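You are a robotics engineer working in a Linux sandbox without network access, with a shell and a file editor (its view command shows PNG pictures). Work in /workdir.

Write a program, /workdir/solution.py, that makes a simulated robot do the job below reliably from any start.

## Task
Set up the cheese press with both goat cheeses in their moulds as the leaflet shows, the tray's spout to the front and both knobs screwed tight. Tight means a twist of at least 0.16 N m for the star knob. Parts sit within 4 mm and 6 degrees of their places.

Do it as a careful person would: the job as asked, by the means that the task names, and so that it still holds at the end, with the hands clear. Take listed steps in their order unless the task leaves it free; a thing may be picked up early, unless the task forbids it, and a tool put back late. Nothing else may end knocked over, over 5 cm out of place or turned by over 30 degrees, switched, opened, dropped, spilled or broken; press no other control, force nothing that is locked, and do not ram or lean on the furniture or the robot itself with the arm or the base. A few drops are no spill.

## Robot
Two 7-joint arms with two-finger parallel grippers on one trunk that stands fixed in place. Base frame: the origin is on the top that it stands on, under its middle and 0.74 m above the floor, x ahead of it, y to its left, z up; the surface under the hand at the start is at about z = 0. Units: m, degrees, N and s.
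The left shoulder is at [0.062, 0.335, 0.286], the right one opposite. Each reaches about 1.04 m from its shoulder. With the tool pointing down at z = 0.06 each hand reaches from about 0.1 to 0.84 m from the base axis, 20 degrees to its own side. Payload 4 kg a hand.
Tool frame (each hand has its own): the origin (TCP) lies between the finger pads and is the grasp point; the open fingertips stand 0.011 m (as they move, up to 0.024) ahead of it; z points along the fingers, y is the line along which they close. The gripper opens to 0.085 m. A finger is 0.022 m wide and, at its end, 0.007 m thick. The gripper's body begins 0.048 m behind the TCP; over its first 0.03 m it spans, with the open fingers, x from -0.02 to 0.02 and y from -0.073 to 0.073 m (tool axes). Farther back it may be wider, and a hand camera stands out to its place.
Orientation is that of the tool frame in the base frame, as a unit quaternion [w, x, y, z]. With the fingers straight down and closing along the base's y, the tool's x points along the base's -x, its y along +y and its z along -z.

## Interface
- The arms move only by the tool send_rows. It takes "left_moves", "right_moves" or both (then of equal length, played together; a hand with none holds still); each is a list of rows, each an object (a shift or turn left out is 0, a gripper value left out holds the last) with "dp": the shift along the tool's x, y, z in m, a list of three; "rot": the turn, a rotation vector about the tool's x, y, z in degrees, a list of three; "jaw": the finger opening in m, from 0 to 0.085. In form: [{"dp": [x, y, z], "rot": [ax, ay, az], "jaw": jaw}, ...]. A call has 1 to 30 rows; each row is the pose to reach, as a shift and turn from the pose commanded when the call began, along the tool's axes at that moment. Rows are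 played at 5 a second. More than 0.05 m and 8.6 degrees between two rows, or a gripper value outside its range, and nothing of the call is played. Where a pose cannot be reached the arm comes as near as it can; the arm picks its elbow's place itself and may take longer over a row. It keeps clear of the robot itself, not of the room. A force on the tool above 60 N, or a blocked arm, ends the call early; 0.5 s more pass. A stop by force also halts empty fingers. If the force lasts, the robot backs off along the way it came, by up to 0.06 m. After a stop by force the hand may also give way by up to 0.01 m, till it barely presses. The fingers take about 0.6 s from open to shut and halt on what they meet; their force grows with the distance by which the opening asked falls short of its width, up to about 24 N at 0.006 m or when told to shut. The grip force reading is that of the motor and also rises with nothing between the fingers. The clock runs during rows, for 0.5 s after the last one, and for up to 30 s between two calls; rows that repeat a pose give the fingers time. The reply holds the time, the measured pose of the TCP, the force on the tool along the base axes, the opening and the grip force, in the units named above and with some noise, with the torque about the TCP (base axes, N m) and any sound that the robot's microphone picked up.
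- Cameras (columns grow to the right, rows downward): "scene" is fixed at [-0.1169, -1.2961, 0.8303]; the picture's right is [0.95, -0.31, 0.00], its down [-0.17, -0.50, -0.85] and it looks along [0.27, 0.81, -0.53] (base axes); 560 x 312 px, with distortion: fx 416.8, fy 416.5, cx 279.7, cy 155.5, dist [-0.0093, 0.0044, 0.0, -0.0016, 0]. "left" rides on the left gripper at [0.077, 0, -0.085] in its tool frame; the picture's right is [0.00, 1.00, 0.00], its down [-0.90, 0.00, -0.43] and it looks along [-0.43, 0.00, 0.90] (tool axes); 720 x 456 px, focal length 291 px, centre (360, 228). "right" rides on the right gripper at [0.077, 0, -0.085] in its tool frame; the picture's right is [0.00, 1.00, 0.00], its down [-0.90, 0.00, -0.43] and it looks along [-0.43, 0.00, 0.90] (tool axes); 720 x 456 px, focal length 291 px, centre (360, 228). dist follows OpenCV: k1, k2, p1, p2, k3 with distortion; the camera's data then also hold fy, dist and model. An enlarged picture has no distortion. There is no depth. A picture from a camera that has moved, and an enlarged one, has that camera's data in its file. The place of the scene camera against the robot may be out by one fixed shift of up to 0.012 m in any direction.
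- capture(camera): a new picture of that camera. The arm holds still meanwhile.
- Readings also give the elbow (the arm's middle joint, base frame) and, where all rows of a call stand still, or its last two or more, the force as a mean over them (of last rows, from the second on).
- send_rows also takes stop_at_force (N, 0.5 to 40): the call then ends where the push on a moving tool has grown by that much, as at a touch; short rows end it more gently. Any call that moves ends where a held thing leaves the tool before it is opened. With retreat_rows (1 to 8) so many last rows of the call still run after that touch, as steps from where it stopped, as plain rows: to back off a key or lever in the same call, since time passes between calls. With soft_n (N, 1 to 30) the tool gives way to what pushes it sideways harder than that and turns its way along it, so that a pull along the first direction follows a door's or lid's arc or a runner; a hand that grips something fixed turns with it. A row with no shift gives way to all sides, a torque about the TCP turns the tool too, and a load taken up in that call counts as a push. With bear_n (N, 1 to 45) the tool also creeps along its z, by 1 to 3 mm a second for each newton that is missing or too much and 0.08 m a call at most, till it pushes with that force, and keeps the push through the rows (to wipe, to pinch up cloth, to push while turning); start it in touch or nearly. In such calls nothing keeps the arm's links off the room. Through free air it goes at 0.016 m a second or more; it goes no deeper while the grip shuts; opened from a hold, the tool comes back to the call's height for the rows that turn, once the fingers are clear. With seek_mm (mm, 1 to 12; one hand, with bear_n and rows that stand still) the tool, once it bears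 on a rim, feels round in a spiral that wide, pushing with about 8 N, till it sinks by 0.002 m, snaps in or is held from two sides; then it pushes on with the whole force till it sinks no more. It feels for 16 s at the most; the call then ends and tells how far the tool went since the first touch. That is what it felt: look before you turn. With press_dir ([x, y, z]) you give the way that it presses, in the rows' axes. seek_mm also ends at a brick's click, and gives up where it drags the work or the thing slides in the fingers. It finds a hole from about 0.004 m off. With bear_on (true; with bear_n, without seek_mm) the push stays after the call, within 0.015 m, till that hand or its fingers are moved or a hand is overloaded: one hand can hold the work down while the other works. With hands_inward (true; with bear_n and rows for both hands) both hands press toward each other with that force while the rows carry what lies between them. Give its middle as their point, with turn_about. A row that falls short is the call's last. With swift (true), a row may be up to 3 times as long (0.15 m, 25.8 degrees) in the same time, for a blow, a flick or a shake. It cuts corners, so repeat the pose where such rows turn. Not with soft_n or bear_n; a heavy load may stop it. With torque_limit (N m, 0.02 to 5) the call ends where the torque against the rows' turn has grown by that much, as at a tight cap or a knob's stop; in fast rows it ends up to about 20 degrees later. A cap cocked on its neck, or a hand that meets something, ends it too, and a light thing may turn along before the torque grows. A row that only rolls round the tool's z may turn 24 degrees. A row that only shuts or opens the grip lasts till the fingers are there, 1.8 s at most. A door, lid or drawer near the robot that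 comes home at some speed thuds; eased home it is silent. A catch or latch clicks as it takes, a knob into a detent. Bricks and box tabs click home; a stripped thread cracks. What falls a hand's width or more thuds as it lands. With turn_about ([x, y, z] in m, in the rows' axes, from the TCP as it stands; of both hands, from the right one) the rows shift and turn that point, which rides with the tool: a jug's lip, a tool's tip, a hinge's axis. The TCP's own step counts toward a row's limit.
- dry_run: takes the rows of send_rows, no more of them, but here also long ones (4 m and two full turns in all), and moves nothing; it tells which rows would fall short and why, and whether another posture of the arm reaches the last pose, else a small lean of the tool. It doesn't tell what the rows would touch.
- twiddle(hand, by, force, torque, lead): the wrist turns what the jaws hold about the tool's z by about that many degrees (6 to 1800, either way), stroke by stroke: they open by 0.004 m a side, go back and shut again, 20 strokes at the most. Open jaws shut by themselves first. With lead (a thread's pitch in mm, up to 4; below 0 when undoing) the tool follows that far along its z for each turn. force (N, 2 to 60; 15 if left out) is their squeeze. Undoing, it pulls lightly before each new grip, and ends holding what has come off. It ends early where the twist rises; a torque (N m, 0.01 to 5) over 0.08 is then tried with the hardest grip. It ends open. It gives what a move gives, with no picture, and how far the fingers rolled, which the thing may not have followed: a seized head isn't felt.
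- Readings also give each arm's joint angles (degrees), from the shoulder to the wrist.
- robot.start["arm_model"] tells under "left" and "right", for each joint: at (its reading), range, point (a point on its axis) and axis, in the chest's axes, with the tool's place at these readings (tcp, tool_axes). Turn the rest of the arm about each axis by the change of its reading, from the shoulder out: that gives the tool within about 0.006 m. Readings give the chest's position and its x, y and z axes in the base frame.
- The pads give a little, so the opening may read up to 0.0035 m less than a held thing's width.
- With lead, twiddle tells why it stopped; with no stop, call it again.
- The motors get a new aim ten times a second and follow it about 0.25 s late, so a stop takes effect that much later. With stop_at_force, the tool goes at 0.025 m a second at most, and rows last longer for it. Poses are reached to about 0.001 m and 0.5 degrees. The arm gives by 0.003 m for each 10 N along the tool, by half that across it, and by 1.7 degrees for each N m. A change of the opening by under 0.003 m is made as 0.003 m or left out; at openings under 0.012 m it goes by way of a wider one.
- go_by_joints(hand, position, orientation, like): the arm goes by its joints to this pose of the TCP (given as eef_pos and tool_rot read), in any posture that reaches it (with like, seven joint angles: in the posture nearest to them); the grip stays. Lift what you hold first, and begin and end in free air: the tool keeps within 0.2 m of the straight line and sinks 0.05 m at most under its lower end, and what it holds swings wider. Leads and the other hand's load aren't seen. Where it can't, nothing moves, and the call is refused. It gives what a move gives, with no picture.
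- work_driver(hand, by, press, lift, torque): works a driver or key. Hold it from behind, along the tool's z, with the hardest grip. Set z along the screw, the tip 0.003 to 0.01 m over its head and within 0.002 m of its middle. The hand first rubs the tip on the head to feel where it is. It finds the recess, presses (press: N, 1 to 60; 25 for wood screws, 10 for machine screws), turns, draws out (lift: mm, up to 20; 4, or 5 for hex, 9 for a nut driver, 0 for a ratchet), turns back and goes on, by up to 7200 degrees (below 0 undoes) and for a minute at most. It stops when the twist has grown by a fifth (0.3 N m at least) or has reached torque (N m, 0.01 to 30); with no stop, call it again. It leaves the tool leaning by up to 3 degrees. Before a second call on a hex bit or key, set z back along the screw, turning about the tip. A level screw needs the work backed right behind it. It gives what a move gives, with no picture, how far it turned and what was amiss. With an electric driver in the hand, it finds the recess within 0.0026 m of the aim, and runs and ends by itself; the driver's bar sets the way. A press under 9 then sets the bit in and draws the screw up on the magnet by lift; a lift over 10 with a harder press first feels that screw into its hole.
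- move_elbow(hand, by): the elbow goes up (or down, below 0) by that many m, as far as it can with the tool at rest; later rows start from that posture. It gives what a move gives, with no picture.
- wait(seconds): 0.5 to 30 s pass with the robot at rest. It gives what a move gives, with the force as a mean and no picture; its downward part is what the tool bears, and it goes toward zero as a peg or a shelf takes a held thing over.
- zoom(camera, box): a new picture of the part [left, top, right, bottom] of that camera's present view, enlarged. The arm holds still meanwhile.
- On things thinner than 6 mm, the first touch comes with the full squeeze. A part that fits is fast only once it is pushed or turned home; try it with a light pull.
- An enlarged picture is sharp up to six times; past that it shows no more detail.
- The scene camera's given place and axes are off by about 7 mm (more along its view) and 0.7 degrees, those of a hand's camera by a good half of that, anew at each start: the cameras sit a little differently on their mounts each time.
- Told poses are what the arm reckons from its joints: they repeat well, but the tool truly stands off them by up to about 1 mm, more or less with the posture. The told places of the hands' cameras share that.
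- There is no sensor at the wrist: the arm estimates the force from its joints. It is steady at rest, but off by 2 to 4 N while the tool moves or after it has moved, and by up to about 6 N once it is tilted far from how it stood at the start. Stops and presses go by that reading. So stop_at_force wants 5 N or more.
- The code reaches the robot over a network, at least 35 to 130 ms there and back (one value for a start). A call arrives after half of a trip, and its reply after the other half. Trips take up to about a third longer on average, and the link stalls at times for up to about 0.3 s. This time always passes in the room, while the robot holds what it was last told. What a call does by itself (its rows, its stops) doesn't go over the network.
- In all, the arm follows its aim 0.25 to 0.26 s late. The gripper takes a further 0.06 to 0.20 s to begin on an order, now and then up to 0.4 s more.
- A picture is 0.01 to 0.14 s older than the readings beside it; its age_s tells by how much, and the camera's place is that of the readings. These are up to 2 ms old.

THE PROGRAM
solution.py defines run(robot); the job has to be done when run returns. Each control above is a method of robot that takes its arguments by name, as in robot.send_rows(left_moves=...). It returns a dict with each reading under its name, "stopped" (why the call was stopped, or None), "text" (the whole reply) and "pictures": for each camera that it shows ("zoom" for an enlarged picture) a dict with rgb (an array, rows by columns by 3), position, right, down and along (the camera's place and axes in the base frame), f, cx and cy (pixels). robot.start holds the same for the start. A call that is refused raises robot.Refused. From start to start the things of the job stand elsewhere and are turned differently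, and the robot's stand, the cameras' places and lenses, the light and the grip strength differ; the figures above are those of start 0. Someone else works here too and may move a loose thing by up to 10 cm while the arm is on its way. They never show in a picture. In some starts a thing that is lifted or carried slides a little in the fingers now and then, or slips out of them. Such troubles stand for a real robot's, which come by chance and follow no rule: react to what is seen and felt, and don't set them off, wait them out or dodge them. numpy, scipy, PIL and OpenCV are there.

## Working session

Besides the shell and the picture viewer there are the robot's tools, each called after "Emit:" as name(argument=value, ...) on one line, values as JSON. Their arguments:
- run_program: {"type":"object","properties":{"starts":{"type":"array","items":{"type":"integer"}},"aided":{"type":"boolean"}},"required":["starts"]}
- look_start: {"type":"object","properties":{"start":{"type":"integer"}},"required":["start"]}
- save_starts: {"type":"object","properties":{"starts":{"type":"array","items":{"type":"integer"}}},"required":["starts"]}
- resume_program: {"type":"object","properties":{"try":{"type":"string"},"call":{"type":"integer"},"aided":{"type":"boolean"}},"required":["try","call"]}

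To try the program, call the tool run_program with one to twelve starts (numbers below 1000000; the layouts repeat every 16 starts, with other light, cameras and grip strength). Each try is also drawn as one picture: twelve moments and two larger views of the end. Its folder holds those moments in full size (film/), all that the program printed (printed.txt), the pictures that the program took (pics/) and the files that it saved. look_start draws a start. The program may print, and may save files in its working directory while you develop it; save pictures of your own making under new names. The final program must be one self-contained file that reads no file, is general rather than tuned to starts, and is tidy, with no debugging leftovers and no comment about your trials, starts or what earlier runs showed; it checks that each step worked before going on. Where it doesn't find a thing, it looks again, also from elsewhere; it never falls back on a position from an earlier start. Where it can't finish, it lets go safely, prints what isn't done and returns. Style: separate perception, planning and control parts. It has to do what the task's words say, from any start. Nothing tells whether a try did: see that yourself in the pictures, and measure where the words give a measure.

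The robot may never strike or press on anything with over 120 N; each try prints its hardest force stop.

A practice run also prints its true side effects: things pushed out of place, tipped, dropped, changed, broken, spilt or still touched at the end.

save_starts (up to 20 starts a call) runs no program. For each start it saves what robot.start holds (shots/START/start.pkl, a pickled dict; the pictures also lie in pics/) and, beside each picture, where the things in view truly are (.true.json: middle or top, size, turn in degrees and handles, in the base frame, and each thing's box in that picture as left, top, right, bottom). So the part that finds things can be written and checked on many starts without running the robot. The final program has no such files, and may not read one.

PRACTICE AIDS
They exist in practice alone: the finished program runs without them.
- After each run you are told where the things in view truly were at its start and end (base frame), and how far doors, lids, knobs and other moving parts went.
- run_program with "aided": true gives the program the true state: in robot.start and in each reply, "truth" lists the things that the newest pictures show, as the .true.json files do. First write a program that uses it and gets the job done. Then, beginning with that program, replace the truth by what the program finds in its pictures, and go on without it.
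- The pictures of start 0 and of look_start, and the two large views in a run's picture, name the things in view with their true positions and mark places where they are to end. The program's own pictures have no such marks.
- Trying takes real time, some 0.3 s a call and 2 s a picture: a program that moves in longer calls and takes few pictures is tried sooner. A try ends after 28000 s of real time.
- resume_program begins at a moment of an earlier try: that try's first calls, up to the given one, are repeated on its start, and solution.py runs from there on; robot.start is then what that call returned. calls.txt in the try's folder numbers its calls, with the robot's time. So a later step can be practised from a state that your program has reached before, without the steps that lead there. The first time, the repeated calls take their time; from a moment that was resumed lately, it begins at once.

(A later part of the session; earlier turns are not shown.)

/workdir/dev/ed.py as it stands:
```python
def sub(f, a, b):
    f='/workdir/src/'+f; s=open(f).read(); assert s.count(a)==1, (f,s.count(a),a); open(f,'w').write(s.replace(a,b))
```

```bash
cd /workdir && ls && wc -l src/*.py && cat /tmp/e4.py | head -150
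```

```text
__pycache__
build.sh
dev
pics
runs
shots
solution.py
src
start0
    18 src/00_head.py
   180 src/10_geometry.py
   306 src/20_parts.py
   115 src/30_perception.py
   389 src/32_fit.py
   206 src/35_scene.py
   435 src/40_planning.py
   214 src/50_control.py
   427 src/60_job.py
  2290 total
exec(open('/workdir/dev/ed.py').read())
sub('20_parts.py','TABLE = ((-0.25, 0.17), (-0.07, 0.07), (-0.8, 0.7))','TABLE = ((-0.25, 0.13), (-0.07, 0.07), (-0.8, 0.5))')
sub('20_parts.py','GREY = ((0.15, 0.45), (-0.06, 0.05)','GREY = ((0.08, 0.48), (-0.06, 0.05)')
sub('20_parts.py','PAPER = ((0.15, 0.5)','PAPER = ((0.1, 0.5)')
sub('20_parts.py','CREAM = ((0.36, 0.72)','CREAM = ((0.18, 0.72)')
sub('20_parts.py','WOOD = ((0.64, 1.35)','WOOD = ((0.58, 1.35)')
sub('20_parts.py','(-1.5, -0.18)','(-1.5, -0.15)')
sub('20_parts.py','(0.17, 1.2)','(0.14, 1.2)')
sub('60_job.py','''        self.scene.take_up(thing)
        arm.load = thing.moved(inv(arm.pose))
        arm.load.pose[1, 3] = 0  # the jaws centre it
        arm.move(raised(arm.pose, 0.025))
''','''        self.scene.take_up(thing)
        arm.load = thing.moved(inv(arm.pose))
        arm.load.pose[1, 3] = 0  # the jaws centre it
        if arm.feel_towards(raised(arm.pose, 0.025), 12):
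            self.let_go(arm)
            raise Setback(f"the {kind.name} does not come free")
''')
sub('60_job.py','''        z = thing.pose[2, 3] if kind is KNOB else scene.seat(kind, index)[2, 3]
''','''        z = scene.seat(kind, index)[2, 3] - (lead(self.turned[index]) if kind is KNOB else 0)
''')
sub('60_job.py','''        goal = max(RUN_DOWN, self.turned[index] + STROKE)
        while self.turned[index] < goal - 20:
            if not arm.grips(KNOB) or arm.twist < low + 30:
                arm.roll_to(high)
''','''        goal = max(RUN_DOWN, self.turned[index] + STROKE)
        top = raised(arm.pose, lead(self.turned[index]))
        while self.turned[index] < goal - 20:
            if not arm.grips(KNOB) or arm.twist < low + 30:
                arm.roll_to(high)
                place = raised(top, -lead(self.turned[index]))[:3, 3]
                if norm(arm.pose[:3, 3] - place) > 0.002:
                    arm.move(frame(place, arm.pose[:3, :3]))
''')
sub('60_job.py','''        tight = self.screw_down(arm, index)
        knob.pose = at_height(knob.pose, knob.pose[2, 3] + arm.pose[2, 3] - pose[2, 3])
''','''        before = self.turned[index]
        tight = self.screw_down(arm, index)
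        knob.pose = raised(knob.pose, -lead(self.turned[index] - before))
''')
sub('20_parts.py','''def facing(pose, yaw, kind):''','''def lead(angle):
    """How far a knob goes down its rod when it is turned by this angle."""
    return angle / 360 * PITCH * MM


def facing(pose, yaw, kind):''')
sub('35_scene.py','''    if seated.kind is CHEESE:  # its mould guides it, and its follower presses it home
        return gap(pose, seated.pose) < 0.005
''','''    if seated.kind in (CHEESE, KNOB):  # mould or rod guides it, and it is pressed home later
        return gap(pose, seated.pose) < 0.005
''')
```

```bash
cd /workdir && cat src/60_job.py
```

```text
# ----------------------------------------------------------------------------
# The job
# ----------------------------------------------------------------------------

TORQUE = 0.25       # N m, with a margin over what counts as tight
RUN_DOWN = 1920     # degrees by which a knob is screwed on, which leaves it just short of the beam


class Job:
    def __init__(self, robot):
        rig = Rig(robot)
        reaches = {name: Reach(robot.start, name) for name in ("left", "right")}
        self.scene = Scene([reach.shoulder for reach in reaches.values()])
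        self.arms = [Arm(rig, name, reach, self.scene.table) for name, reach in reaches.items()]
        self.planner = Planner(self.scene, self.arms)
        self.first_views = [arm.view(robot.start["pictures"][arm.name]) for arm in self.arms]
        self.turned = [0.0] * KNOB.count
        self.tight = False

    # Getting about

    def make_room(self, arm, legs):
        """Takes the other arm out of the way of this route."""
        idle = self.planner.other(arm)
        spots = self.planner.parkings(arm, [pose for leg in legs for pose in leg[::3]])
        if spots:
            idle.raise_elbow()
        for spot in spots[:6]:
            way = self.planner.route(idle, spot)
            if way and idle.can_follow(way):
                idle.follow(way)
                return

    def travel(self, arm, goal, jaw=None, onward=()):
        """Goes to a pose. False, without going, if it or the legs onward are out of reach."""
        arm.raise_elbow()
        legs, onward = self.planner.route(arm, goal), list(onward)
        if legs:
            self.make_room(arm, [*legs, *onward])
        if not legs or not arm.can_follow([*legs, *onward]):
            _dbg("no way", arm.name, bool(legs), (goal[:3, 3] / MM).round(), round(arm.reach.twist(goal)))
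            self.planner.failures.append((arm, goal, 12))
            return False
        arm.follow(legs, jaw)
        return True

    # Finding things

    def look_round(self, lookouts, limit):
        """Gives views from the best places that `lookouts` offers, each well away from the rest."""
        eyes = []
        for _ in range(limit):
            fresh = [(arm, pose) for _, arm, pose in lookouts()
                     if all(gap(pose @ CAMERA_MOUNT, eye) > 0.06 for eye in eyes)]
            arm = next((arm for arm, pose in fresh[:12] if self.travel(arm, pose, OPEN)), None)
            if arm is None:
                return
            eyes.append(arm.pose @ CAMERA_MOUNT)
            yield arm.look()

    def search(self, found, lookouts, limit):
        views = self.look_round(lookouts, limit)
        while not found() and (view := next(views, None)):
            self.scene.absorb(view)

    def survey(self):
        """Finds the base, its front, the leaflet and, if they show, all the parts."""
        scene, planner = self.scene, self.planner
        for view in self.first_views:
            scene.table.absorb(view)
        while self.first_views:
            scene.absorb(self.first_views.pop(0))
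        self.search(lambda: scene.complete() and scene.leaflet, planner.lookouts, 5)
        self.search(lambda: scene.base, planner.lookouts, 8)
        if not scene.base:
            raise Setback("the press was not found")
        self.search(lambda: scene.front_known, planner.base_lookouts, 8)
        if not scene.front_known:
            scene.base = None
            raise Setback("the front of the press was not found")

    def calibrate(self, arm):
        """Measures how a hand's camera sits, on the base or else on the largest part in reach."""
        scene = self.scene
        for thing in [scene.base] + sorted(scene.loose, key=lambda thing: -thing.kind.radius):
            poses = self.planner.calibration_poses(arm, thing)
            if poses and self.travel(arm, poses[0], OPEN, pairwise(poses)):
                views = [arm.look()]
                for pose in poses[1:]:
                    arm.move(pose)
                    views.append(arm.look())
                scene.absorb(views[1])
                target = min(scene.things(scene.robot), key=lambda other: (
                    other.kind is not thing.kind, gap(other.pose, thing.pose)))
                if calibrate(views, target, scene.things(target)):
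                    scene.absorb(views[1])
                    return
        raise Setback(f"the {arm.name} camera could not be calibrated")

    # Taking a part

    def approach(self, picks):
        """Brings a hand over the first of these picks that it can carry out, and looks down."""
        for pick in picks[:6]:
            arm = pick.arm
            if not arm.camera.calibrated:
                self.calibrate(arm)
                return None
            above = overhead(arm.reach, pick.pose, bulk(OPEN))
            onward = [[above, pick.pose]]
            if pick.place is not None:
                onward += self.planner.route(arm, pick.place, pick) or []
            if self.travel(arm, above, pick.thing.kind.grip.opening * MM, onward):
                self.scene.absorb(arm.look())
                return arm
        return None

    def come_over(self, kind):
        """Brings a hand over a part of this kind, following it if it has moved; gives the pick."""
        arm = None
        for _ in range(6):
            picks = self.planner.picks(kind)
            if not picks:
                self.scene.table.looks[:] = 0
                self.scene.upset = True
                self.search(lambda: self.planner.picks(kind), self.planner.lookouts, 8)
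                arm, picks = None, self.planner.picks(kind)
            if not picks:
                break
            for pick in picks:
                if (pick.arm is arm and pick.cost < picks[0].cost + 2.5
                        and in_line(pick.pose, arm.pose)
                        and norm(turn_between(pick.pose, arm.pose)) < 7.8):
                    return pick
            arm = self.approach(picks)
        raise Setback(f"no {kind.name} was found within reach")

    def close_on(self, arm, pose, hover, kind):
        """Lowers the open fingers round a part."""
        arm.move(raised(pose, hover))
        if arm.feel_towards(pose, 8) and arm.pose[2, 3] > pose[2, 3] + 0.003:
            raise Setback(f"the fingers met something on the way to the {kind.name}")
        arm.align(pose)

    def take(self, kind):
        pick = self.come_over(kind)
        arm, grip = pick.arm, kind.grip
        self.planner.failures.append((arm, pick.pose, 3))
        hover = (2 * kind.radius if pick.thing.lying else kind.height - grip.tips + 12) * MM
        above = withdrawn(pick.pose, max(arm.pose[2, 3], pick.pose[2, 3] + hover))
        arm.follow([[arm.pose, above], [above, raised(pick.pose, hover)]])
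        thing = settle(arm.look(), pick.thing, self.scene.things(pick.thing))
        self.scene.loose.remove(pick.thing)
        if thing is None:
            raise Setback(f"the {kind.name} is no longer there")
        _dbg("settle", kind.name, round(thing.merit, 2), (thing.pose[:3, 3] / MM).round(1), round(yaw_of(thing.pose), 1), ((thing.pose - pick.thing.pose)[:2, 3] / MM).round(1))
        self.scene.loose.append(thing)
        self.close_on(arm, thing.pose @ inv(pick.thing.pose) @ pick.pose, hover, kind)
        arm.set_jaw(grip.squeeze * MM)
        if not arm.grips(kind):
            raise Setback(f"the fingers did not close on the {kind.name}")
        self.scene.take_up(thing)
        arm.load = thing.moved(inv(arm.pose))
        arm.load.pose[1, 3] = 0  # the jaws centre it
        if arm.feel_towards(raised(arm.pose, 0.025), 12):
            self.let_go(arm)
            raise Setback(f"the {kind.name} does not come free")
        self.check_load(arm, arm.look())
        self.planner.failures.pop()

    def check_load(self, arm, view):
        """Measures how the part lies in the fingers."""
        pose = held_pose(view, arm.load) if arm.grips(arm.load.kind) else None
        if pose is None:
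            raise Setback(f"the {arm.load.kind.name} is not in the fingers as it should be")
        arm.load.pose = pose

    # Setting a part down

    def carry_to(self, arm, placings):
        """Carries the load to the first of these places that can be reached; gives key and pose."""
        for _, key, pose in placings[:6]:
            above = overhead(arm.reach, pose, bulk(OPEN, arm.load))
            halt = above if key is None else self.planner.sighting(arm, pose)
            if self.travel(arm, halt, None, [[halt, above], [above, pose]]):
                return key, pose
        return None, None

    def sight_seat(self, arm, index):
        """Measures load and seat in one picture, and gives the tool pose that joins them."""
        scene, kind, view = self.scene, arm.load.kind, arm.look()
        self.check_load(arm, view)
        load = arm.load.moved(view.tool)
        if not scene.track_press(view, [load]):
            raise Setback("the press is not in view")
        support = scene.support(kind, index)
        pose = None if support is scene.base else scene.measure(view, support, 0.6, [load])
        if pose is not None:
            support.pose = levelled(pose, support.pose[2, 3])
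        seat = raised(scene.seat(kind, index), kind.grip.drop * MM)
        goal = facing(seat, yaw_of(load.pose), kind) @ hold_of(arm.load)
        if tilted(goal) or self.planner.stance(arm, goal, arm.opening, 0.03) == np.inf:
            raise Setback(f"the {kind.name} has shifted too far in the fingers")
        return goal

    def insert(self, arm, index, planned):
        """Lowers the load from overhead onto its seat. True if it went home."""
        grip = arm.load.kind.grip
        hover = (grip.entry - grip.drop + 7) * MM
        goal = self.sight_seat(arm, index)
        if gap(goal, planned) > 0.02:
            raise Setback("the press has moved")
        arm.move(at_height(goal, max(arm.pose[2, 3], goal[2, 3] + hover)))
        for offset in ((0, 0, 0), (0, 0, 0), (1, 0, 0), (-1, 0, 0), (0, 1, 0), (0, -1, 0)):
            for _ in range(3):
                arm.move(raised(goal, hover))
                goal = self.sight_seat(arm, index)
                if gap(goal, arm.pose) < 0.003:
                    break
            aim = goal @ frame(np.array(offset) * 1.2 * MM)
            arm.align(raised(aim, hover - 0.003))
            touched = arm.feel_towards(raised(aim, -0.004 * (not grip.drop)), 6)
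            height = (arm.pose[2, 3] - goal[2, 3]) / MM
            _dbg("insert", arm.load.kind.name, touched, round(height, 1), ((arm.pose - goal)[:2, 3] / MM).round(1))
            if height < 2:
                return True
        arm.move(raised(goal, hover))
        return False

    def let_go(self, arm):
        """Opens the fingers and takes them up; gives the part where it was let go."""
        thing = arm.load.moved(arm.pose)
        arm.set_jaw(thing.kind.grip.release * MM)
        arm.load = None
        arm.move(overhead(arm.reach, raised(arm.pose, 0.02), bulk(OPEN)))
        return thing

    def confirm(self, arm, thing, index):
        """Checks in pictures that a part that was let go sits on its seat."""
        scene, kind, pose = self.scene, thing.kind, None
        z = scene.seat(kind, index)[2, 3] - (lead(self.turned[index]) if kind is KNOB else 0)

        def seated():
            return thing.at(at_height(facing(scene.seat(kind, index), yaw_of(thing.pose), kind), z))

        further = self.look_round(lambda: self.planner.seat_lookouts(seated()), 4)
        for view in chain([arm.look()], further):
            scene.track_press(view, [seated()])
            seen = scene.measure(view, seated(), 2.0)
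            pose = pose if seen is None else seen
            if seen is not None and sits(seated(), seen):
                scene.fitted[kind, index] = thing.at(levelled(seen, z))
                return
        if pose is not None:
            scene.loose.append(thing.at(levelled(pose, pose[2, 3])))
        raise Setback(f"the {kind.name} does not sit on its seat")

    def set_down(self, arm, pose):
        """Lowers the load towards a tool pose till it bears, and lets go of it."""
        arm.move(at_height(pose, min(pose[2, 3] + 0.025, arm.pose[2, 3])))
        arm.feel_towards(raised(pose, -0.004), 5)
        thing = self.let_go(arm)
        self.scene.loose.append(thing.at(levelled(thing.pose, 0)))

    def put_aside(self, arm):
        """Stands the load on a free spot of the table, to be taken anew."""
        kind = arm.load.kind
        _, pose = self.carry_to(arm, self.planner.asides(arm, kind, inv(arm.load.pose)))
        if pose is None:
            raise Setback(f"there is no room to put the {kind.name} down")
        spot = levelled(pose @ arm.load.pose, 0)
        with suppress(Setback):
            self.check_load(arm, arm.look())
        self.set_down(arm, spot @ inv(arm.load.pose))

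    def deliver(self, arm):
        kind = arm.load.kind
        index, pose = self.carry_to(arm, self.planner.seatings(arm, kind, hold_of(arm.load)))
        if pose is None or not self.insert(arm, index, pose):
            self.put_aside(arm)
            return
        if kind is KNOB:
            self.turned[index] = 0.0
            with suppress(Setback):
                self.screw_down(arm, index)
        self.confirm(arm, self.let_go(arm), index)

    # Tightening

    def screw_down(self, arm, index):
        """Runs a knob down to the beam or, once there, a stroke further. True if it is tight."""
        low, high = self.planner.roll_range(arm)
        goal = max(RUN_DOWN, self.turned[index] + STROKE)
        top = raised(arm.pose, lead(self.turned[index]))
        while self.turned[index] < goal - 20:
            if not arm.grips(KNOB) or arm.twist < low + 30:
                arm.roll_to(high)
                place = raised(top, -lead(self.turned[index]))[:3, 3]
                if norm(arm.pose[:3, 3] - place) > 0.002:
                    arm.move(frame(place, arm.pose[:3, :3]))
            stroke = np.clip(arm.twist - low, 10, goal - self.turned[index])
            angle, tight = arm.screw(stroke, TORQUE)
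            self.turned[index] += angle
            if tight:
                return True
            if angle < 10:
                raise Setback("a knob does not turn")
        return False

    def turn_knob(self, index):
        """Screws a knob a little further down. True if it has come tight."""
        scene, knob = self.scene, self.scene.fitted[KNOB, index]
        for _, arm, pose in self.planner.turnings(knob)[:6]:
            if not arm.camera.calibrated:
                self.calibrate(arm)
            above = overhead(arm.reach, raised(pose, 0.02), bulk(OPEN))
            if self.travel(arm, above, KNOB.grip.opening * MM, [[above, pose]]):
                break
        else:
            raise Setback("a knob is out of reach")
        view = arm.look()
        seen = scene.measure(view, knob, 1.5) if scene.track_press(view) else None
        if seen is None or gap(pose, knob.pose) > 0.02:
            raise Setback("a knob is not where it was")
        knob.pose = levelled(seen, seen[2, 3])
        pose = facing(knob.pose, yaw_of(pose), KNOB) @ hold_on(KNOB, 0, 0)
        self.close_on(arm, pose, 0.02, KNOB)
        before = self.turned[index]
        tight = self.screw_down(arm, index)
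        knob.pose = raised(knob.pose, -lead(self.turned[index] - before))
        arm.move(overhead(arm.reach, raised(arm.pose, 0.02), bulk(OPEN)))
        if tight and knob.pose[2, 3] > scene.fitted[BEAM, 0].pose[2, 3] + (BEAM.height + 4) * MM:
            raise Setback("a knob has jammed above the beam")
        return tight

    def tighten(self):
        """Tightens the knobs by turns, which keeps the beam level, till both hold in a row."""
        self.planner.failures.clear()
        held = False
        for visit in range(16):
            holds = self.persist(lambda: self.turn_knob((visit + 1) % 2))
            if held and holds:
                self.tight = True
                return
            held = holds
        raise Setback("the knobs do not come tight")

    # The whole

    def recover(self):
        """After a setback: gives up a load that is lost, takes low hands up, and looks."""
        for arm in self.arms:
            lost = arm.load and not arm.grips(arm.load.kind)
            low = arm.pose[2, 3] < travel_height(arm.pose, bulk(OPEN, arm.load)) - 0.005
            if lost:
                arm.load, self.scene.upset = None, True
            if not arm.load and (lost or low):
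                arm.set_jaw(min(arm.opening + 0.014, OPEN))
            if low:
                arm.move(arm.overhead)
            if not arm.load and (lost or low):
                self.scene.absorb(arm.look())

    def persist(self, step, attempts=4):
        """Carries out a step, and after a setback tries it again."""
        for _ in range(attempts):
            try:
                return step()
            except Setback as setback:
                _dbg("SETBACK", setback)
                trouble = setback
                with suppress(Setback):
                    self.recover()
        raise trouble

    def fit_one(self, kind):
        """Takes a part and sets it in; a grip that fails twice is given up for a new one."""
        carrier = next((arm for arm in self.arms if arm.load), None)
        if carrier:
            self.put_aside(carrier)
        self.take(kind)
        carrier = next(arm for arm in self.arms if arm.load)
        self.persist(lambda: carrier.load and self.deliver(carrier), 2)

    def assemble(self):
        self.persist(self.survey, 2)
        for arm in sorted(self.arms, key=lambda arm: gap(arm.pose, self.scene.base.pose)):
            with suppress(Setback):
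                self.persist(lambda: self.calibrate(arm), 1)
        for kind in PARTS:
            self.planner.failures.clear()
            for _ in range(4 * kind.count):
                if self.scene.free_seats(kind):
                    self.persist(lambda: self.fit_one(kind))
            if self.scene.free_seats(kind):
                raise Setback(f"a {kind.name} could not be fitted")
        self.tighten()

    def clear_hands(self):
        """Puts down what is still held, and takes both hands up and away from the work."""
        for arm in self.arms:
            with suppress(Setback):
                if arm.load:
                    self.persist(lambda: arm.load and self.put_aside(arm), 2)
            with suppress(Setback):
                for _ in range(4):
                    if arm.load and arm.feel_towards(raised(arm.pose, -0.1), 5):
                        self.let_go(arm)
            with suppress(Setback):
                arm.rise_to(0.33)

    def left_undone(self):
        missing = [f"{kind.name} not fitted" for kind in PARTS for _ in self.scene.free_seats(kind)]
        return missing + ["knobs not tight"] * (not self.tight)


def run(robot):
    job = Job(robot)
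    try:
        job.assemble()
    except Setback as setback:
        print(f"Not done ({setback}): {', '.join(job.left_undone())}.")
    else:
        print("The press is set up and both knobs are tight.")
    job.clear_hands()
```

```bash
cd /workdir && cat src/00_head.py src/10_geometry.py src/20_parts.py
```

```text
"""Sets up the cheese press: tray, drain plate, moulds, cheeses, followers, beam and knobs.

Perception fits edge models of the parts to the hand cameras' pictures, planning picks hands,
grips and routes, and control moves the arms. The job at the end ties the three together.
"""
from contextlib import suppress
from dataclasses import dataclass
from functools import cached_property
from itertools import chain, pairwise, product, takewhile

import cv2
import numpy as np
from numpy.linalg import inv, norm
from scipy.optimize import least_squares
from scipy.spatial.transform import Rotation

MM = 0.001
CORNERS = [(-1, -1), (1, -1), (1, 1), (-1, 1)]


# ----------------------------------------------------------------------------
# Geometry
# ----------------------------------------------------------------------------

def frame(position=(0, 0, 0), rotation=None):
    pose = np.eye(4)
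    pose[:3, 3] = position
    if rotation is not None:
        pose[:3, :3] = rotation
    return pose


def turn(vector):
    """Rotation matrix of a rotation vector in degrees."""
    return cv2.Rodrigues(np.radians(np.array(vector, float)))[0]


def turn_between(first, second):
    """Rotation vector, in degrees and in the axes of `first`, that leads to `second`."""
    return Rotation.from_matrix(first[:3, :3].T @ second[:3, :3]).as_rotvec(degrees=True)


def blend(first, second, share):
    return frame(first[:3, 3] + share * (second[:3, 3] - first[:3, 3]),
                 first[:3, :3] @ turn(share * turn_between(first, second)))


def upright(x=0.0, y=0.0, z=0.0, yaw=0.0):
    return frame((x, y, z), turn((0, 0, yaw)))


def nudge(six):
    """Small rigid motion from a shift in mm and a rotation vector in degrees."""
    return frame(np.array(six[:3]) * MM, turn(six[3:]))


def shifted(pose, shift):
    return frame(shift) @ pose


def raised(pose, height):
    return shifted(pose, (0, 0, height))


def at_height(pose, z):
    return raised(pose, z - pose[2, 3])


def withdrawn(pose, z):
    """A tool's pose taken to another height: straight up or, if it is tilted, along its fingers."""
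    way = pose[:3, 2] if tilted(pose) else np.array([0, 0, 1])
    return shifted(pose, way * (z - pose[2, 3]) / way[2])


def carry(pose, points):
    return np.asarray(points) @ pose[:3, :3].T + pose[:3, 3]


def wrap(angle, period=360.0):
    return (angle + period / 2) % period - period / 2


def yaw_of(pose):
    """Turn about the vertical, read from the y axis so that it serves parts and tools alike."""
    return np.degrees(np.arctan2(-pose[0, 1], pose[1, 1]))


def lean_of(pose):
    return np.degrees(np.arccos(np.clip(pose[2, 2], -1, 1)))


def tilted(tool):
    return lean_of(tool) < 173


def levelled(pose, z):
    return upright(*pose[:2, 3], z, yaw_of(pose))


def gap(first, second):
    """Level distance between two poses."""
    return norm(first[:2, 3] - second[:2, 3])


def unit(vectors):
    return vectors / (norm(vectors, axis=-1, keepdims=True) + 1e-12)


def tool_pose(position, yaw):
    """Pose of a tool that points straight down."""
    return frame(position, turn((0, 0, yaw)) @ np.diag([-1.0, 1.0, -1.0]))


class Shape:
    """The edges and solids of a part in its own frame. Built in mm, kept in m."""

    def __init__(self, spacing=2.0):
        self.spacing = spacing
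        self.points = np.zeros((0, 3))
        self.tangents = np.zeros((0, 3))
        self.blocks = []
        self.drums = []

    def curve(self, points):
        points = np.array(points, float)
        self.points = np.vstack([self.points, (points[1:] + points[:-1]) / 2 * MM])
        self.tangents = np.vstack([self.tangents, unit(np.diff(points, axis=0))])

    def line(self, start, end):
        count = max(3, int(norm(np.subtract(end, start)) / self.spacing))
        self.curve(np.linspace(start, end, count + 3)[1:-1])

    def chain(self, corners, z):
        for start, end in zip(corners, corners[1:]):
            self.line((*start, z), (*end, z))

    def rectangle(self, half_x, half_y, z):
        self.chain([(a * half_x, b * half_y) for a, b in CORNERS + CORNERS[:1]], z)

    def circle(self, radius, z, x=0.0, y=0.0):
        angle = np.linspace(0, 2 * np.pi, max(17, int(2 * np.pi * radius / self.spacing)))
        radius = radius / np.cos(angle[1] / 2)
        self.curve(np.c_[x + radius * np.cos(angle), y + radius * np.sin(angle), 0 * angle + z])

    def block(self, corner, opposite):
        self.blocks.append((np.minimum(corner, opposite) * MM, np.maximum(corner, opposite) * MM))

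    def drum(self, radius, bottom, top, x=0.0, y=0.0, bore=0.0, flanks=True):
        self.drums.append((np.array([x, y]) * MM, radius * MM, bore * MM, bottom * MM, top * MM,
                           flanks))

    def edges(self, eye):
        """Edge points and their tangents as seen from `eye`, the flanks of drums included."""
        points, tangents = [self.points], [self.tangents]
        for centre, radius, _, bottom, top, flanks in self.drums:
            away = eye[:2] - centre
            if not flanks or norm(away) < 1.2 * radius:
                continue
            heights = np.arange(bottom + MM, top - MM / 2, self.spacing * MM)
            for side in (-1, 1):
                angle = np.arctan2(away[1], away[0]) + side * np.arccos(radius / norm(away))
                spot = centre + radius * np.array([np.cos(angle), np.sin(angle)])
                points.append(np.c_[np.tile(spot, (len(heights), 1)), heights])
                tangents.append(np.tile([0.0, 0.0, 1.0], (len(heights), 1)))
        points, tangents = np.vstack(points), np.vstack(tangents)
        seen = ~self.hides(eye, points, -0.25 * MM)
        return points[seen], tangents[seen]

    def hides(self, eye, points, margin):
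        """Which points have a solid, grown by `margin`, between them and the eye."""
        ray = eye - points
        ray = np.where(np.abs(ray) < 1e-9, 1e-9, ray)
        hidden = np.zeros(len(points), bool)
        for low, high in self.blocks:
            ends = np.stack([(low - margin - points) / ray, (high + margin - points) / ray])
            enter, leave = ends.min(0).max(1), ends.max(0).min(1)
            hidden |= np.minimum(leave, 1) > np.maximum(enter, 0)
        square = (ray[:, :2] ** 2).sum(1)
        for centre, radius, bore, bottom, top, _ in self.drums:
            offset = points[:, :2] - centre
            middle = -(offset * ray[:, :2]).sum(1) / square
            miss = (offset ** 2).sum(1) - middle ** 2 * square
            half = np.sqrt(np.maximum((radius + margin) ** 2 - miss, 0) / square)
            hollow = np.sqrt(np.maximum((bore - margin) ** 2 * (bore > 0) - miss, 0) / square)
            ends = (np.array([[bottom - margin], [top + margin]]) - points[:, 2]) / ray[:, 2]
            enter = np.maximum(np.maximum(ends.min(0), 0), middle - half)
            leave = np.minimum(np.minimum(ends.max(0), 1), middle + half)
            hidden |= (leave > enter) & ((enter < middle - hollow) | (leave > middle + hollow))
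        return hidden

    def distance(self, points):
        """Distance of each point from the nearest solid, negative inside."""
        excess = [np.maximum(low - points, points - high) for low, high in self.blocks]
        for centre, radius, _, bottom, top, _ in self.drums:
            level = norm(points[:, :2] - centre, axis=1) - radius
            excess.append(np.c_[level, np.maximum(bottom - points[:, 2], points[:, 2] - top)])
        return np.min([norm(np.maximum(out, 0), axis=1) + np.minimum(out.max(1), 0)
                       for out in excess], axis=0)


# ----------------------------------------------------------------------------
# The parts of the press and the hand, as models
# ----------------------------------------------------------------------------

ROD_X, ROD_TOP = 85, 151
SEAT_X = 35
PITCH = 1.25
CAMERA_MOUNT = frame((0.077, 0, -0.085), turn((0, -25.5, 0)) @ turn((0, 0, 90)))


def base_shape():
    shape = Shape(3.0)
    shape.rectangle(114.6, 61.6, 30.7)
    shape.block((-114.6, -61.6, 0), (114.6, 61.6, 30.7))
    for a, b in CORNERS:
        shape.circle(3.1, 33, 50 * a, 43 * b)
    for x in (-ROD_X, ROD_X):
        shape.circle(11.4, 32, x)
        shape.circle(2.43, ROD_TOP, x)
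        shape.drum(4, 34, ROD_TOP - 2, x)
    return shape


def tray_shape():
    shape = Shape(3.0)
    for x, y, spout in ((73, 39, 12.9), (70.3, 36.3, 10.2)):
        shape.chain([(-spout, -y), (-x, -y), (-x, y), (x, y), (x, -y), (spout, -y)], 17)
        for side in (-1, 1):
            shape.line((side * spout, -40, 12), (side * spout, -71, 12))
    shape.line((-10, -70.7, 4), (10, -70.7, 4))
    shape.block((-73, -39, 0), (73, 39, 4))
    shape.block((-12.9, -70.7, 0), (12.9, -39, 4))
    shape.block((-73, 36.3, 0), (73, 39, 17))
    for side in (-1, 1):
        shape.block((side * 70.3, -39, 0), (side * 73, 39, 17))
        shape.block((side * 10.2, -39, 0), (side * 73, -36.3, 17))
    return shape


def plate_shape():
    shape = Shape(3.0)
    shape.rectangle(69, 35, 6)
    shape.block((-69, -35, 0), (69, 35, 6))
    shape.rectangle(1.96, 14.65, 26.9)
    shape.block((-1.96, -14.65, 6), (1.96, 14.65, 26.9))
    for x in (-SEAT_X, SEAT_X):
        shape.circle(33.1, 9.7, x)
    shape.spacing = 8.0
    for x in (-SEAT_X, SEAT_X):
        for slot in range(-3, 4):
            length = (23.1, 22.3, 19.7, 14.4)[abs(slot)]
            for edge in (x + 6 * slot - 1.04, x + 6 * slot + 1.04):
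                shape.line((edge, -length, 6.1), (edge, length, 6.1))
    return shape


def mould_shape():
    shape = Shape()
    shape.circle(28.9, 56)
    shape.circle(27, 56)
    shape.circle(26.2, 0)
    shape.drum(28.9, 0, 56, bore=26.2)
    shape.spacing = 4.0
    shape.circle(28.9, 0)
    return shape


def cheese_shape():
    shape = Shape()
    shape.circle(24.3, 34)
    shape.circle(25, 1)
    shape.drum(25, 1, 33.5)
    return shape


def follower_shape():
    shape = Shape()
    shape.circle(25.2, 8.7)
    shape.circle(10, 44)
    shape.drum(25.2, 0, 8.7, flanks=False)
    shape.drum(11, 10, 43)
    shape.spacing = 3.0
    shape.circle(25.2, 0)
    return shape


def beam_shape():
    shape = Shape(3.0)
    shape.rectangle(105, 17, 18)
    shape.block((-105, -17, 0), (105, 17, 18))
    shape.spacing = 0.8
    for x in (-ROD_X, ROD_X):
        shape.circle(4.85, 18, x)
    return shape


def knob_shape():
    shape = Shape()
    for radius, z, count in ((17.86, 16.1, 61), (4.07, 17.7, 25)):
        angle = np.linspace(0, 2 * np.pi, count)
        lobed = radius * (1 + 0.069 * np.cos(6 * angle))
        shape.curve(np.c_[lobed * np.cos(angle), lobed * np.sin(angle), 0 * angle + z])
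    shape.drum(17.5, 0, 16, flanks=False)
    return shape


def leaflet_shape():
    shape = Shape(8.0)
    shape.chain([(-210, -96), (210, -96)], 0)
    shape.chain([(-210, 36), (210, 36)], 265)
    for x in (-210, 210):
        shape.line((x, -96, 0), (x, 36, 265))
    for z in range(0, 265, 20):
        shape.block((-210, -96 + z / 2, 0), (210, 96, min(z + 20, 265)))
    return shape


def fingertip(opening):
    """How far the fingertips stand ahead of the TCP; they swing forward as they close."""
    return np.interp(opening, (0.02, 0.035, 0.05, 0.06, 0.07, 0.085),
                     (0.024, 0.023, 0.0207, 0.0188, 0.016, 0.0108))


def gripper_shape(opening):
    """The solids of the gripper in the tool frame, for what they hide from its camera."""
    shape = Shape()
    inner, tip = opening / 2 / MM, fingertip(opening) / MM
    shape.block((-30, -45, -120), (16, 45, -54))
    for side in (-1, 1):
        shape.block((-11, side * inner, tip - 38), (11, side * (inner + 7), tip))
        shape.block((-7, side * (inner + 6), tip - 50), (7, side * (inner + 15), tip - 10))
        shape.block((-19, side * (inner * 0.55 + 4), -90), (19, side * (inner + 10), tip - 54))
        shape.block((-14, side * (inner + 2), -90), (14, side * (inner + 31), tip - 48))
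        shape.block((-14, side * inner, -90), (14, side * (60 + inner / 3), -50))
    return shape


def hand_balls(opening):
    """Balls (x, y, z, radius) in the tool frame that fill out the hand, for keeping it clear."""
    inner, tip = opening / 2 / MM, fingertip(opening) / MM
    balls = [(0, 0, -88, 40), (0, 0, -140, 46), (0, 0, -200, 48), (0, 0, -260, 50),
             (55, 0, -125, 26)]
    for side in (-1, 1):
        balls += [(79, side * 8, -102, 21), (56, side * 24, -158, 22), (-41, side * 8, -97, 12),
                  (-41, side * 8, -115, 12)]
        balls += [(x, side * (inner + 4), tip - 4, 4) for x in (-7, 0, 7)]
        balls += [(0, side * (inner + 8), tip - 22, 8), (0, side * (inner + 10), tip - 42, 12),
                  (0, side * (inner + 20), tip - 58, 14), (0, side * (42 + inner / 3), -78, 18)]
    return np.array(balls) * MM


def robot_shape(shoulders):
    """The mast and the columns that the arms stand on."""
    shape = Shape()
    shape.drum(50, 0, 60, flanks=False)
    shape.block((-110, -28, 60), (62, 28, 118))
    for z in range(100, 700, 100):
        shape.drum(28, z, z + 100, 10 - z / 5, flanks=False)
    for shoulder in shoulders:
        shape.drum(55, 0, 340, *shoulder[:2] / MM, flanks=False)
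        shape.drum(78, 230, 340, *shoulder[:2] / MM, flanks=False)
    return shape


# Colours as ranges of warmth, greenness and lightness, all in logs relative to the table.
TABLE = ((-0.25, 0.13), (-0.07, 0.07), (-0.8, 0.5))
GREY = ((0.08, 0.48), (-0.06, 0.05), (-0.6, 2.0))
PAPER = ((0.1, 0.5), (-0.06, 0.06), (0.0, 2.0))
STEEL = ((-0.25, 0.65), (-0.1, 0.1), (-1.0, 2.0))
CREAM = ((0.18, 0.72), (0.035, 0.2), (-0.7, 2.0))
WOOD = ((0.58, 1.35), (-0.12, 0.18), (-0.9, 1.0))
RED = ((0.6, 3.0), (-1.5, -0.15), (-2.0, 1.0))
GREEN = ((-0.6, 0.35), (0.14, 1.2), (-1.6, 1.0))


@dataclass(frozen=True)
class Grip:
    """How a part is held and set in. Lengths in mm."""
    width: float            # of the part between the pads
    opening: float          # of the jaws on the way in
    release: float          # of the jaws on the way out
    squeeze: float          # asked of the jaws while holding
    tips: float             # height of the fingertips over the part's underside
    entry: float            # height over its seat at which the part meets its guides
    yaws: tuple = (0,)      # of the tool against the part
    offsets: tuple = (0,)   # of the TCP from the part's middle, away from the camera; best first
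    lean: float = 0.0       # degrees by which the hand has to lean to pass between the rods
    drop: float = 0.0       # height over its seat at which it is let go


@dataclass(frozen=True, eq=False)
class Kind:
    """A sort of thing. Lengths in mm."""
    name: str
    shape: Shape
    count: int = 1
    height: float = 0.0
    radius: float = 0.0     # of the circle round it
    period: float = 0.0     # degrees after which it looks the same; 0 where it is round
    outline: tuple = ()     # heights of the edges that it is recognised by
    faint: float = 0.0      # share of its edges that are too faint to count on
    colour: tuple = GREY
    probes: list = ()       # points that show the colour
    blanks: list = ()       # points that do not
    levels: tuple = (0,)    # heights at which it may be found standing
    fallen: tuple = ()      # lean and height of its origin where it has fallen on its side
    grip: Grip = None


def ring(radius, z, count=8):
    return [(radius * np.cos(a), radius * np.sin(a), z)
            for a in np.linspace(0, 2 * np.pi, count, endpoint=False)]


def patch(xs, ys, z):
    return [(x, y, z) for x, y in product(xs, ys)]


LEAFLET = Kind("leaflet", leaflet_shape(), height=265, radius=232, period=360, outline=(0,),
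               colour=PAPER,
               probes=patch(range(-200, 201, 25), (-90,), 12) + patch((-200, 200), (-66,), 60)
               + patch((-200, 200), (-36,), 120),
               blanks=patch((-235, -222, 222, 235), (-92,), 4) + patch((-150, 0, 150), (-108,), 0))
BASE = Kind("press base", base_shape(), height=151, radius=131, period=180, outline=(30.7,),
            probes=patch((-104, -80, -35, 35, 80, 104), (-53, 53), 30.7)
            + patch((-104, 104), (-20, 20), 30.7))
TRAY = Kind("tray", tray_shape(), height=17, radius=83, period=360, outline=(17, 12), colour=STEEL,
            probes=patch((-50, 0, 50), (-20, 20), 17),
            grip=Grip(78, 85, 85, 68, tips=4, entry=9, yaws=(0, 180), offsets=(26,), lean=-1.5))
PLATE = Kind("drain plate", plate_shape(), height=28, radius=78, period=180, outline=(6, 9.7),
             faint=0.18, colour=GREEN, probes=patch((-62, -35, 0, 35, 62), (-28, 28), 6),
             grip=Grip(4.5, 30, 20, 0, tips=12, entry=13, yaws=(90,)))
MOULD = Kind("mould", mould_shape(), count=2, height=56, radius=29, outline=(56,),
             probes=ring(27.5, 56), fallen=(90, 28.9), grip=Grip(58, 80, 70, 48, tips=36, entry=6))
CHEESE = Kind("cheese", cheese_shape(), count=2, height=34, radius=25, outline=(34,), colour=CREAM,
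              probes=ring(16, 34), levels=(10, 0), fallen=(90, 25),
              grip=Grip(50, 70, 58, 47.6, tips=20, entry=56, drop=38.5))
FOLLOWER = Kind("follower", follower_shape(), count=2, height=44, radius=25, outline=(8.7, 44),
                colour=WOOD, probes=ring(19, 8.7), fallen=(112, 26.6),
                grip=Grip(22, 45, 34, 12, tips=27, entry=22))
BEAM = Kind("beam", beam_shape(), height=18, radius=107, period=180, outline=(18,), colour=WOOD,
            probes=patch((-96, -65, -30, 0, 30, 65, 96), (-9, 9), 18),
            blanks=patch((-ROD_X, ROD_X), (0,), 18) + patch((-60, 60), (-36, 36), 9),
            grip=Grip(34, 56, 48, 24, tips=4, entry=32, offsets=(0, -55, 55)))
KNOB = Kind("knob", knob_shape(), count=2, height=18, radius=19, period=60, outline=(16.1,),
            colour=RED, probes=ring(11, 16.1), fallen=(90, 17),
            grip=Grip(37, 56, 48, 26, tips=5, entry=6))
PARTS = (TRAY, PLATE, MOULD, CHEESE, FOLLOWER, BEAM, KNOB)

# For each part: what it is set on, and its seats in that thing's frame, in mm.
SEATS = {
    TRAY: (BASE, [(0, 0, 31)]),
    PLATE: (TRAY, [(0, 0, 4)]),
    MOULD: (PLATE, [(-SEAT_X, 0, 6), (SEAT_X, 0, 6)]),
    CHEESE: (MOULD, [(0, 0, 0)]),
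    FOLLOWER: (MOULD, [(0, 0, 34)]),
    BEAM: (BASE, [(0, 0, 119)]),
    KNOB: (BASE, [(-ROD_X, 0, 145), (ROD_X, 0, 145)]),
}


@dataclass(eq=False)
class Thing:
    kind: Kind
    pose: np.ndarray
    merit: float = 0.0      # how well a picture bore it out

    @property
    def lying(self):
        return lean_of(self.pose) > 45

    @property
    def middle(self):
        return frame(carry(self.pose, (0, 0, self.kind.height / 2 * MM)))

    @property
    def outline(self):
        return carry(self.pose, self.kind.shape.points)

    def hides(self, eye, points, margin):
        inverse = inv(self.pose)
        return self.kind.shape.hides(carry(inverse, eye), carry(inverse, points), margin)

    def distance(self, points):
        return self.kind.shape.distance(carry(inv(self.pose), points))

    def at(self, pose):
        return Thing(self.kind, pose, self.merit)

    def moved(self, motion):
        return self.at(motion @ self.pose)


def lead(angle):
    """How far a knob goes down its rod when it is turned by this angle."""
    return angle / 360 * PITCH * MM


def facing(pose, yaw, kind):
    """A part's pose, turned as near to this yaw as its symmetry allows."""
    change = wrap(yaw - yaw_of(pose))
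    if kind.period > 90:
        change = kind.period * round(change / kind.period)
    return pose @ upright(yaw=change)
```

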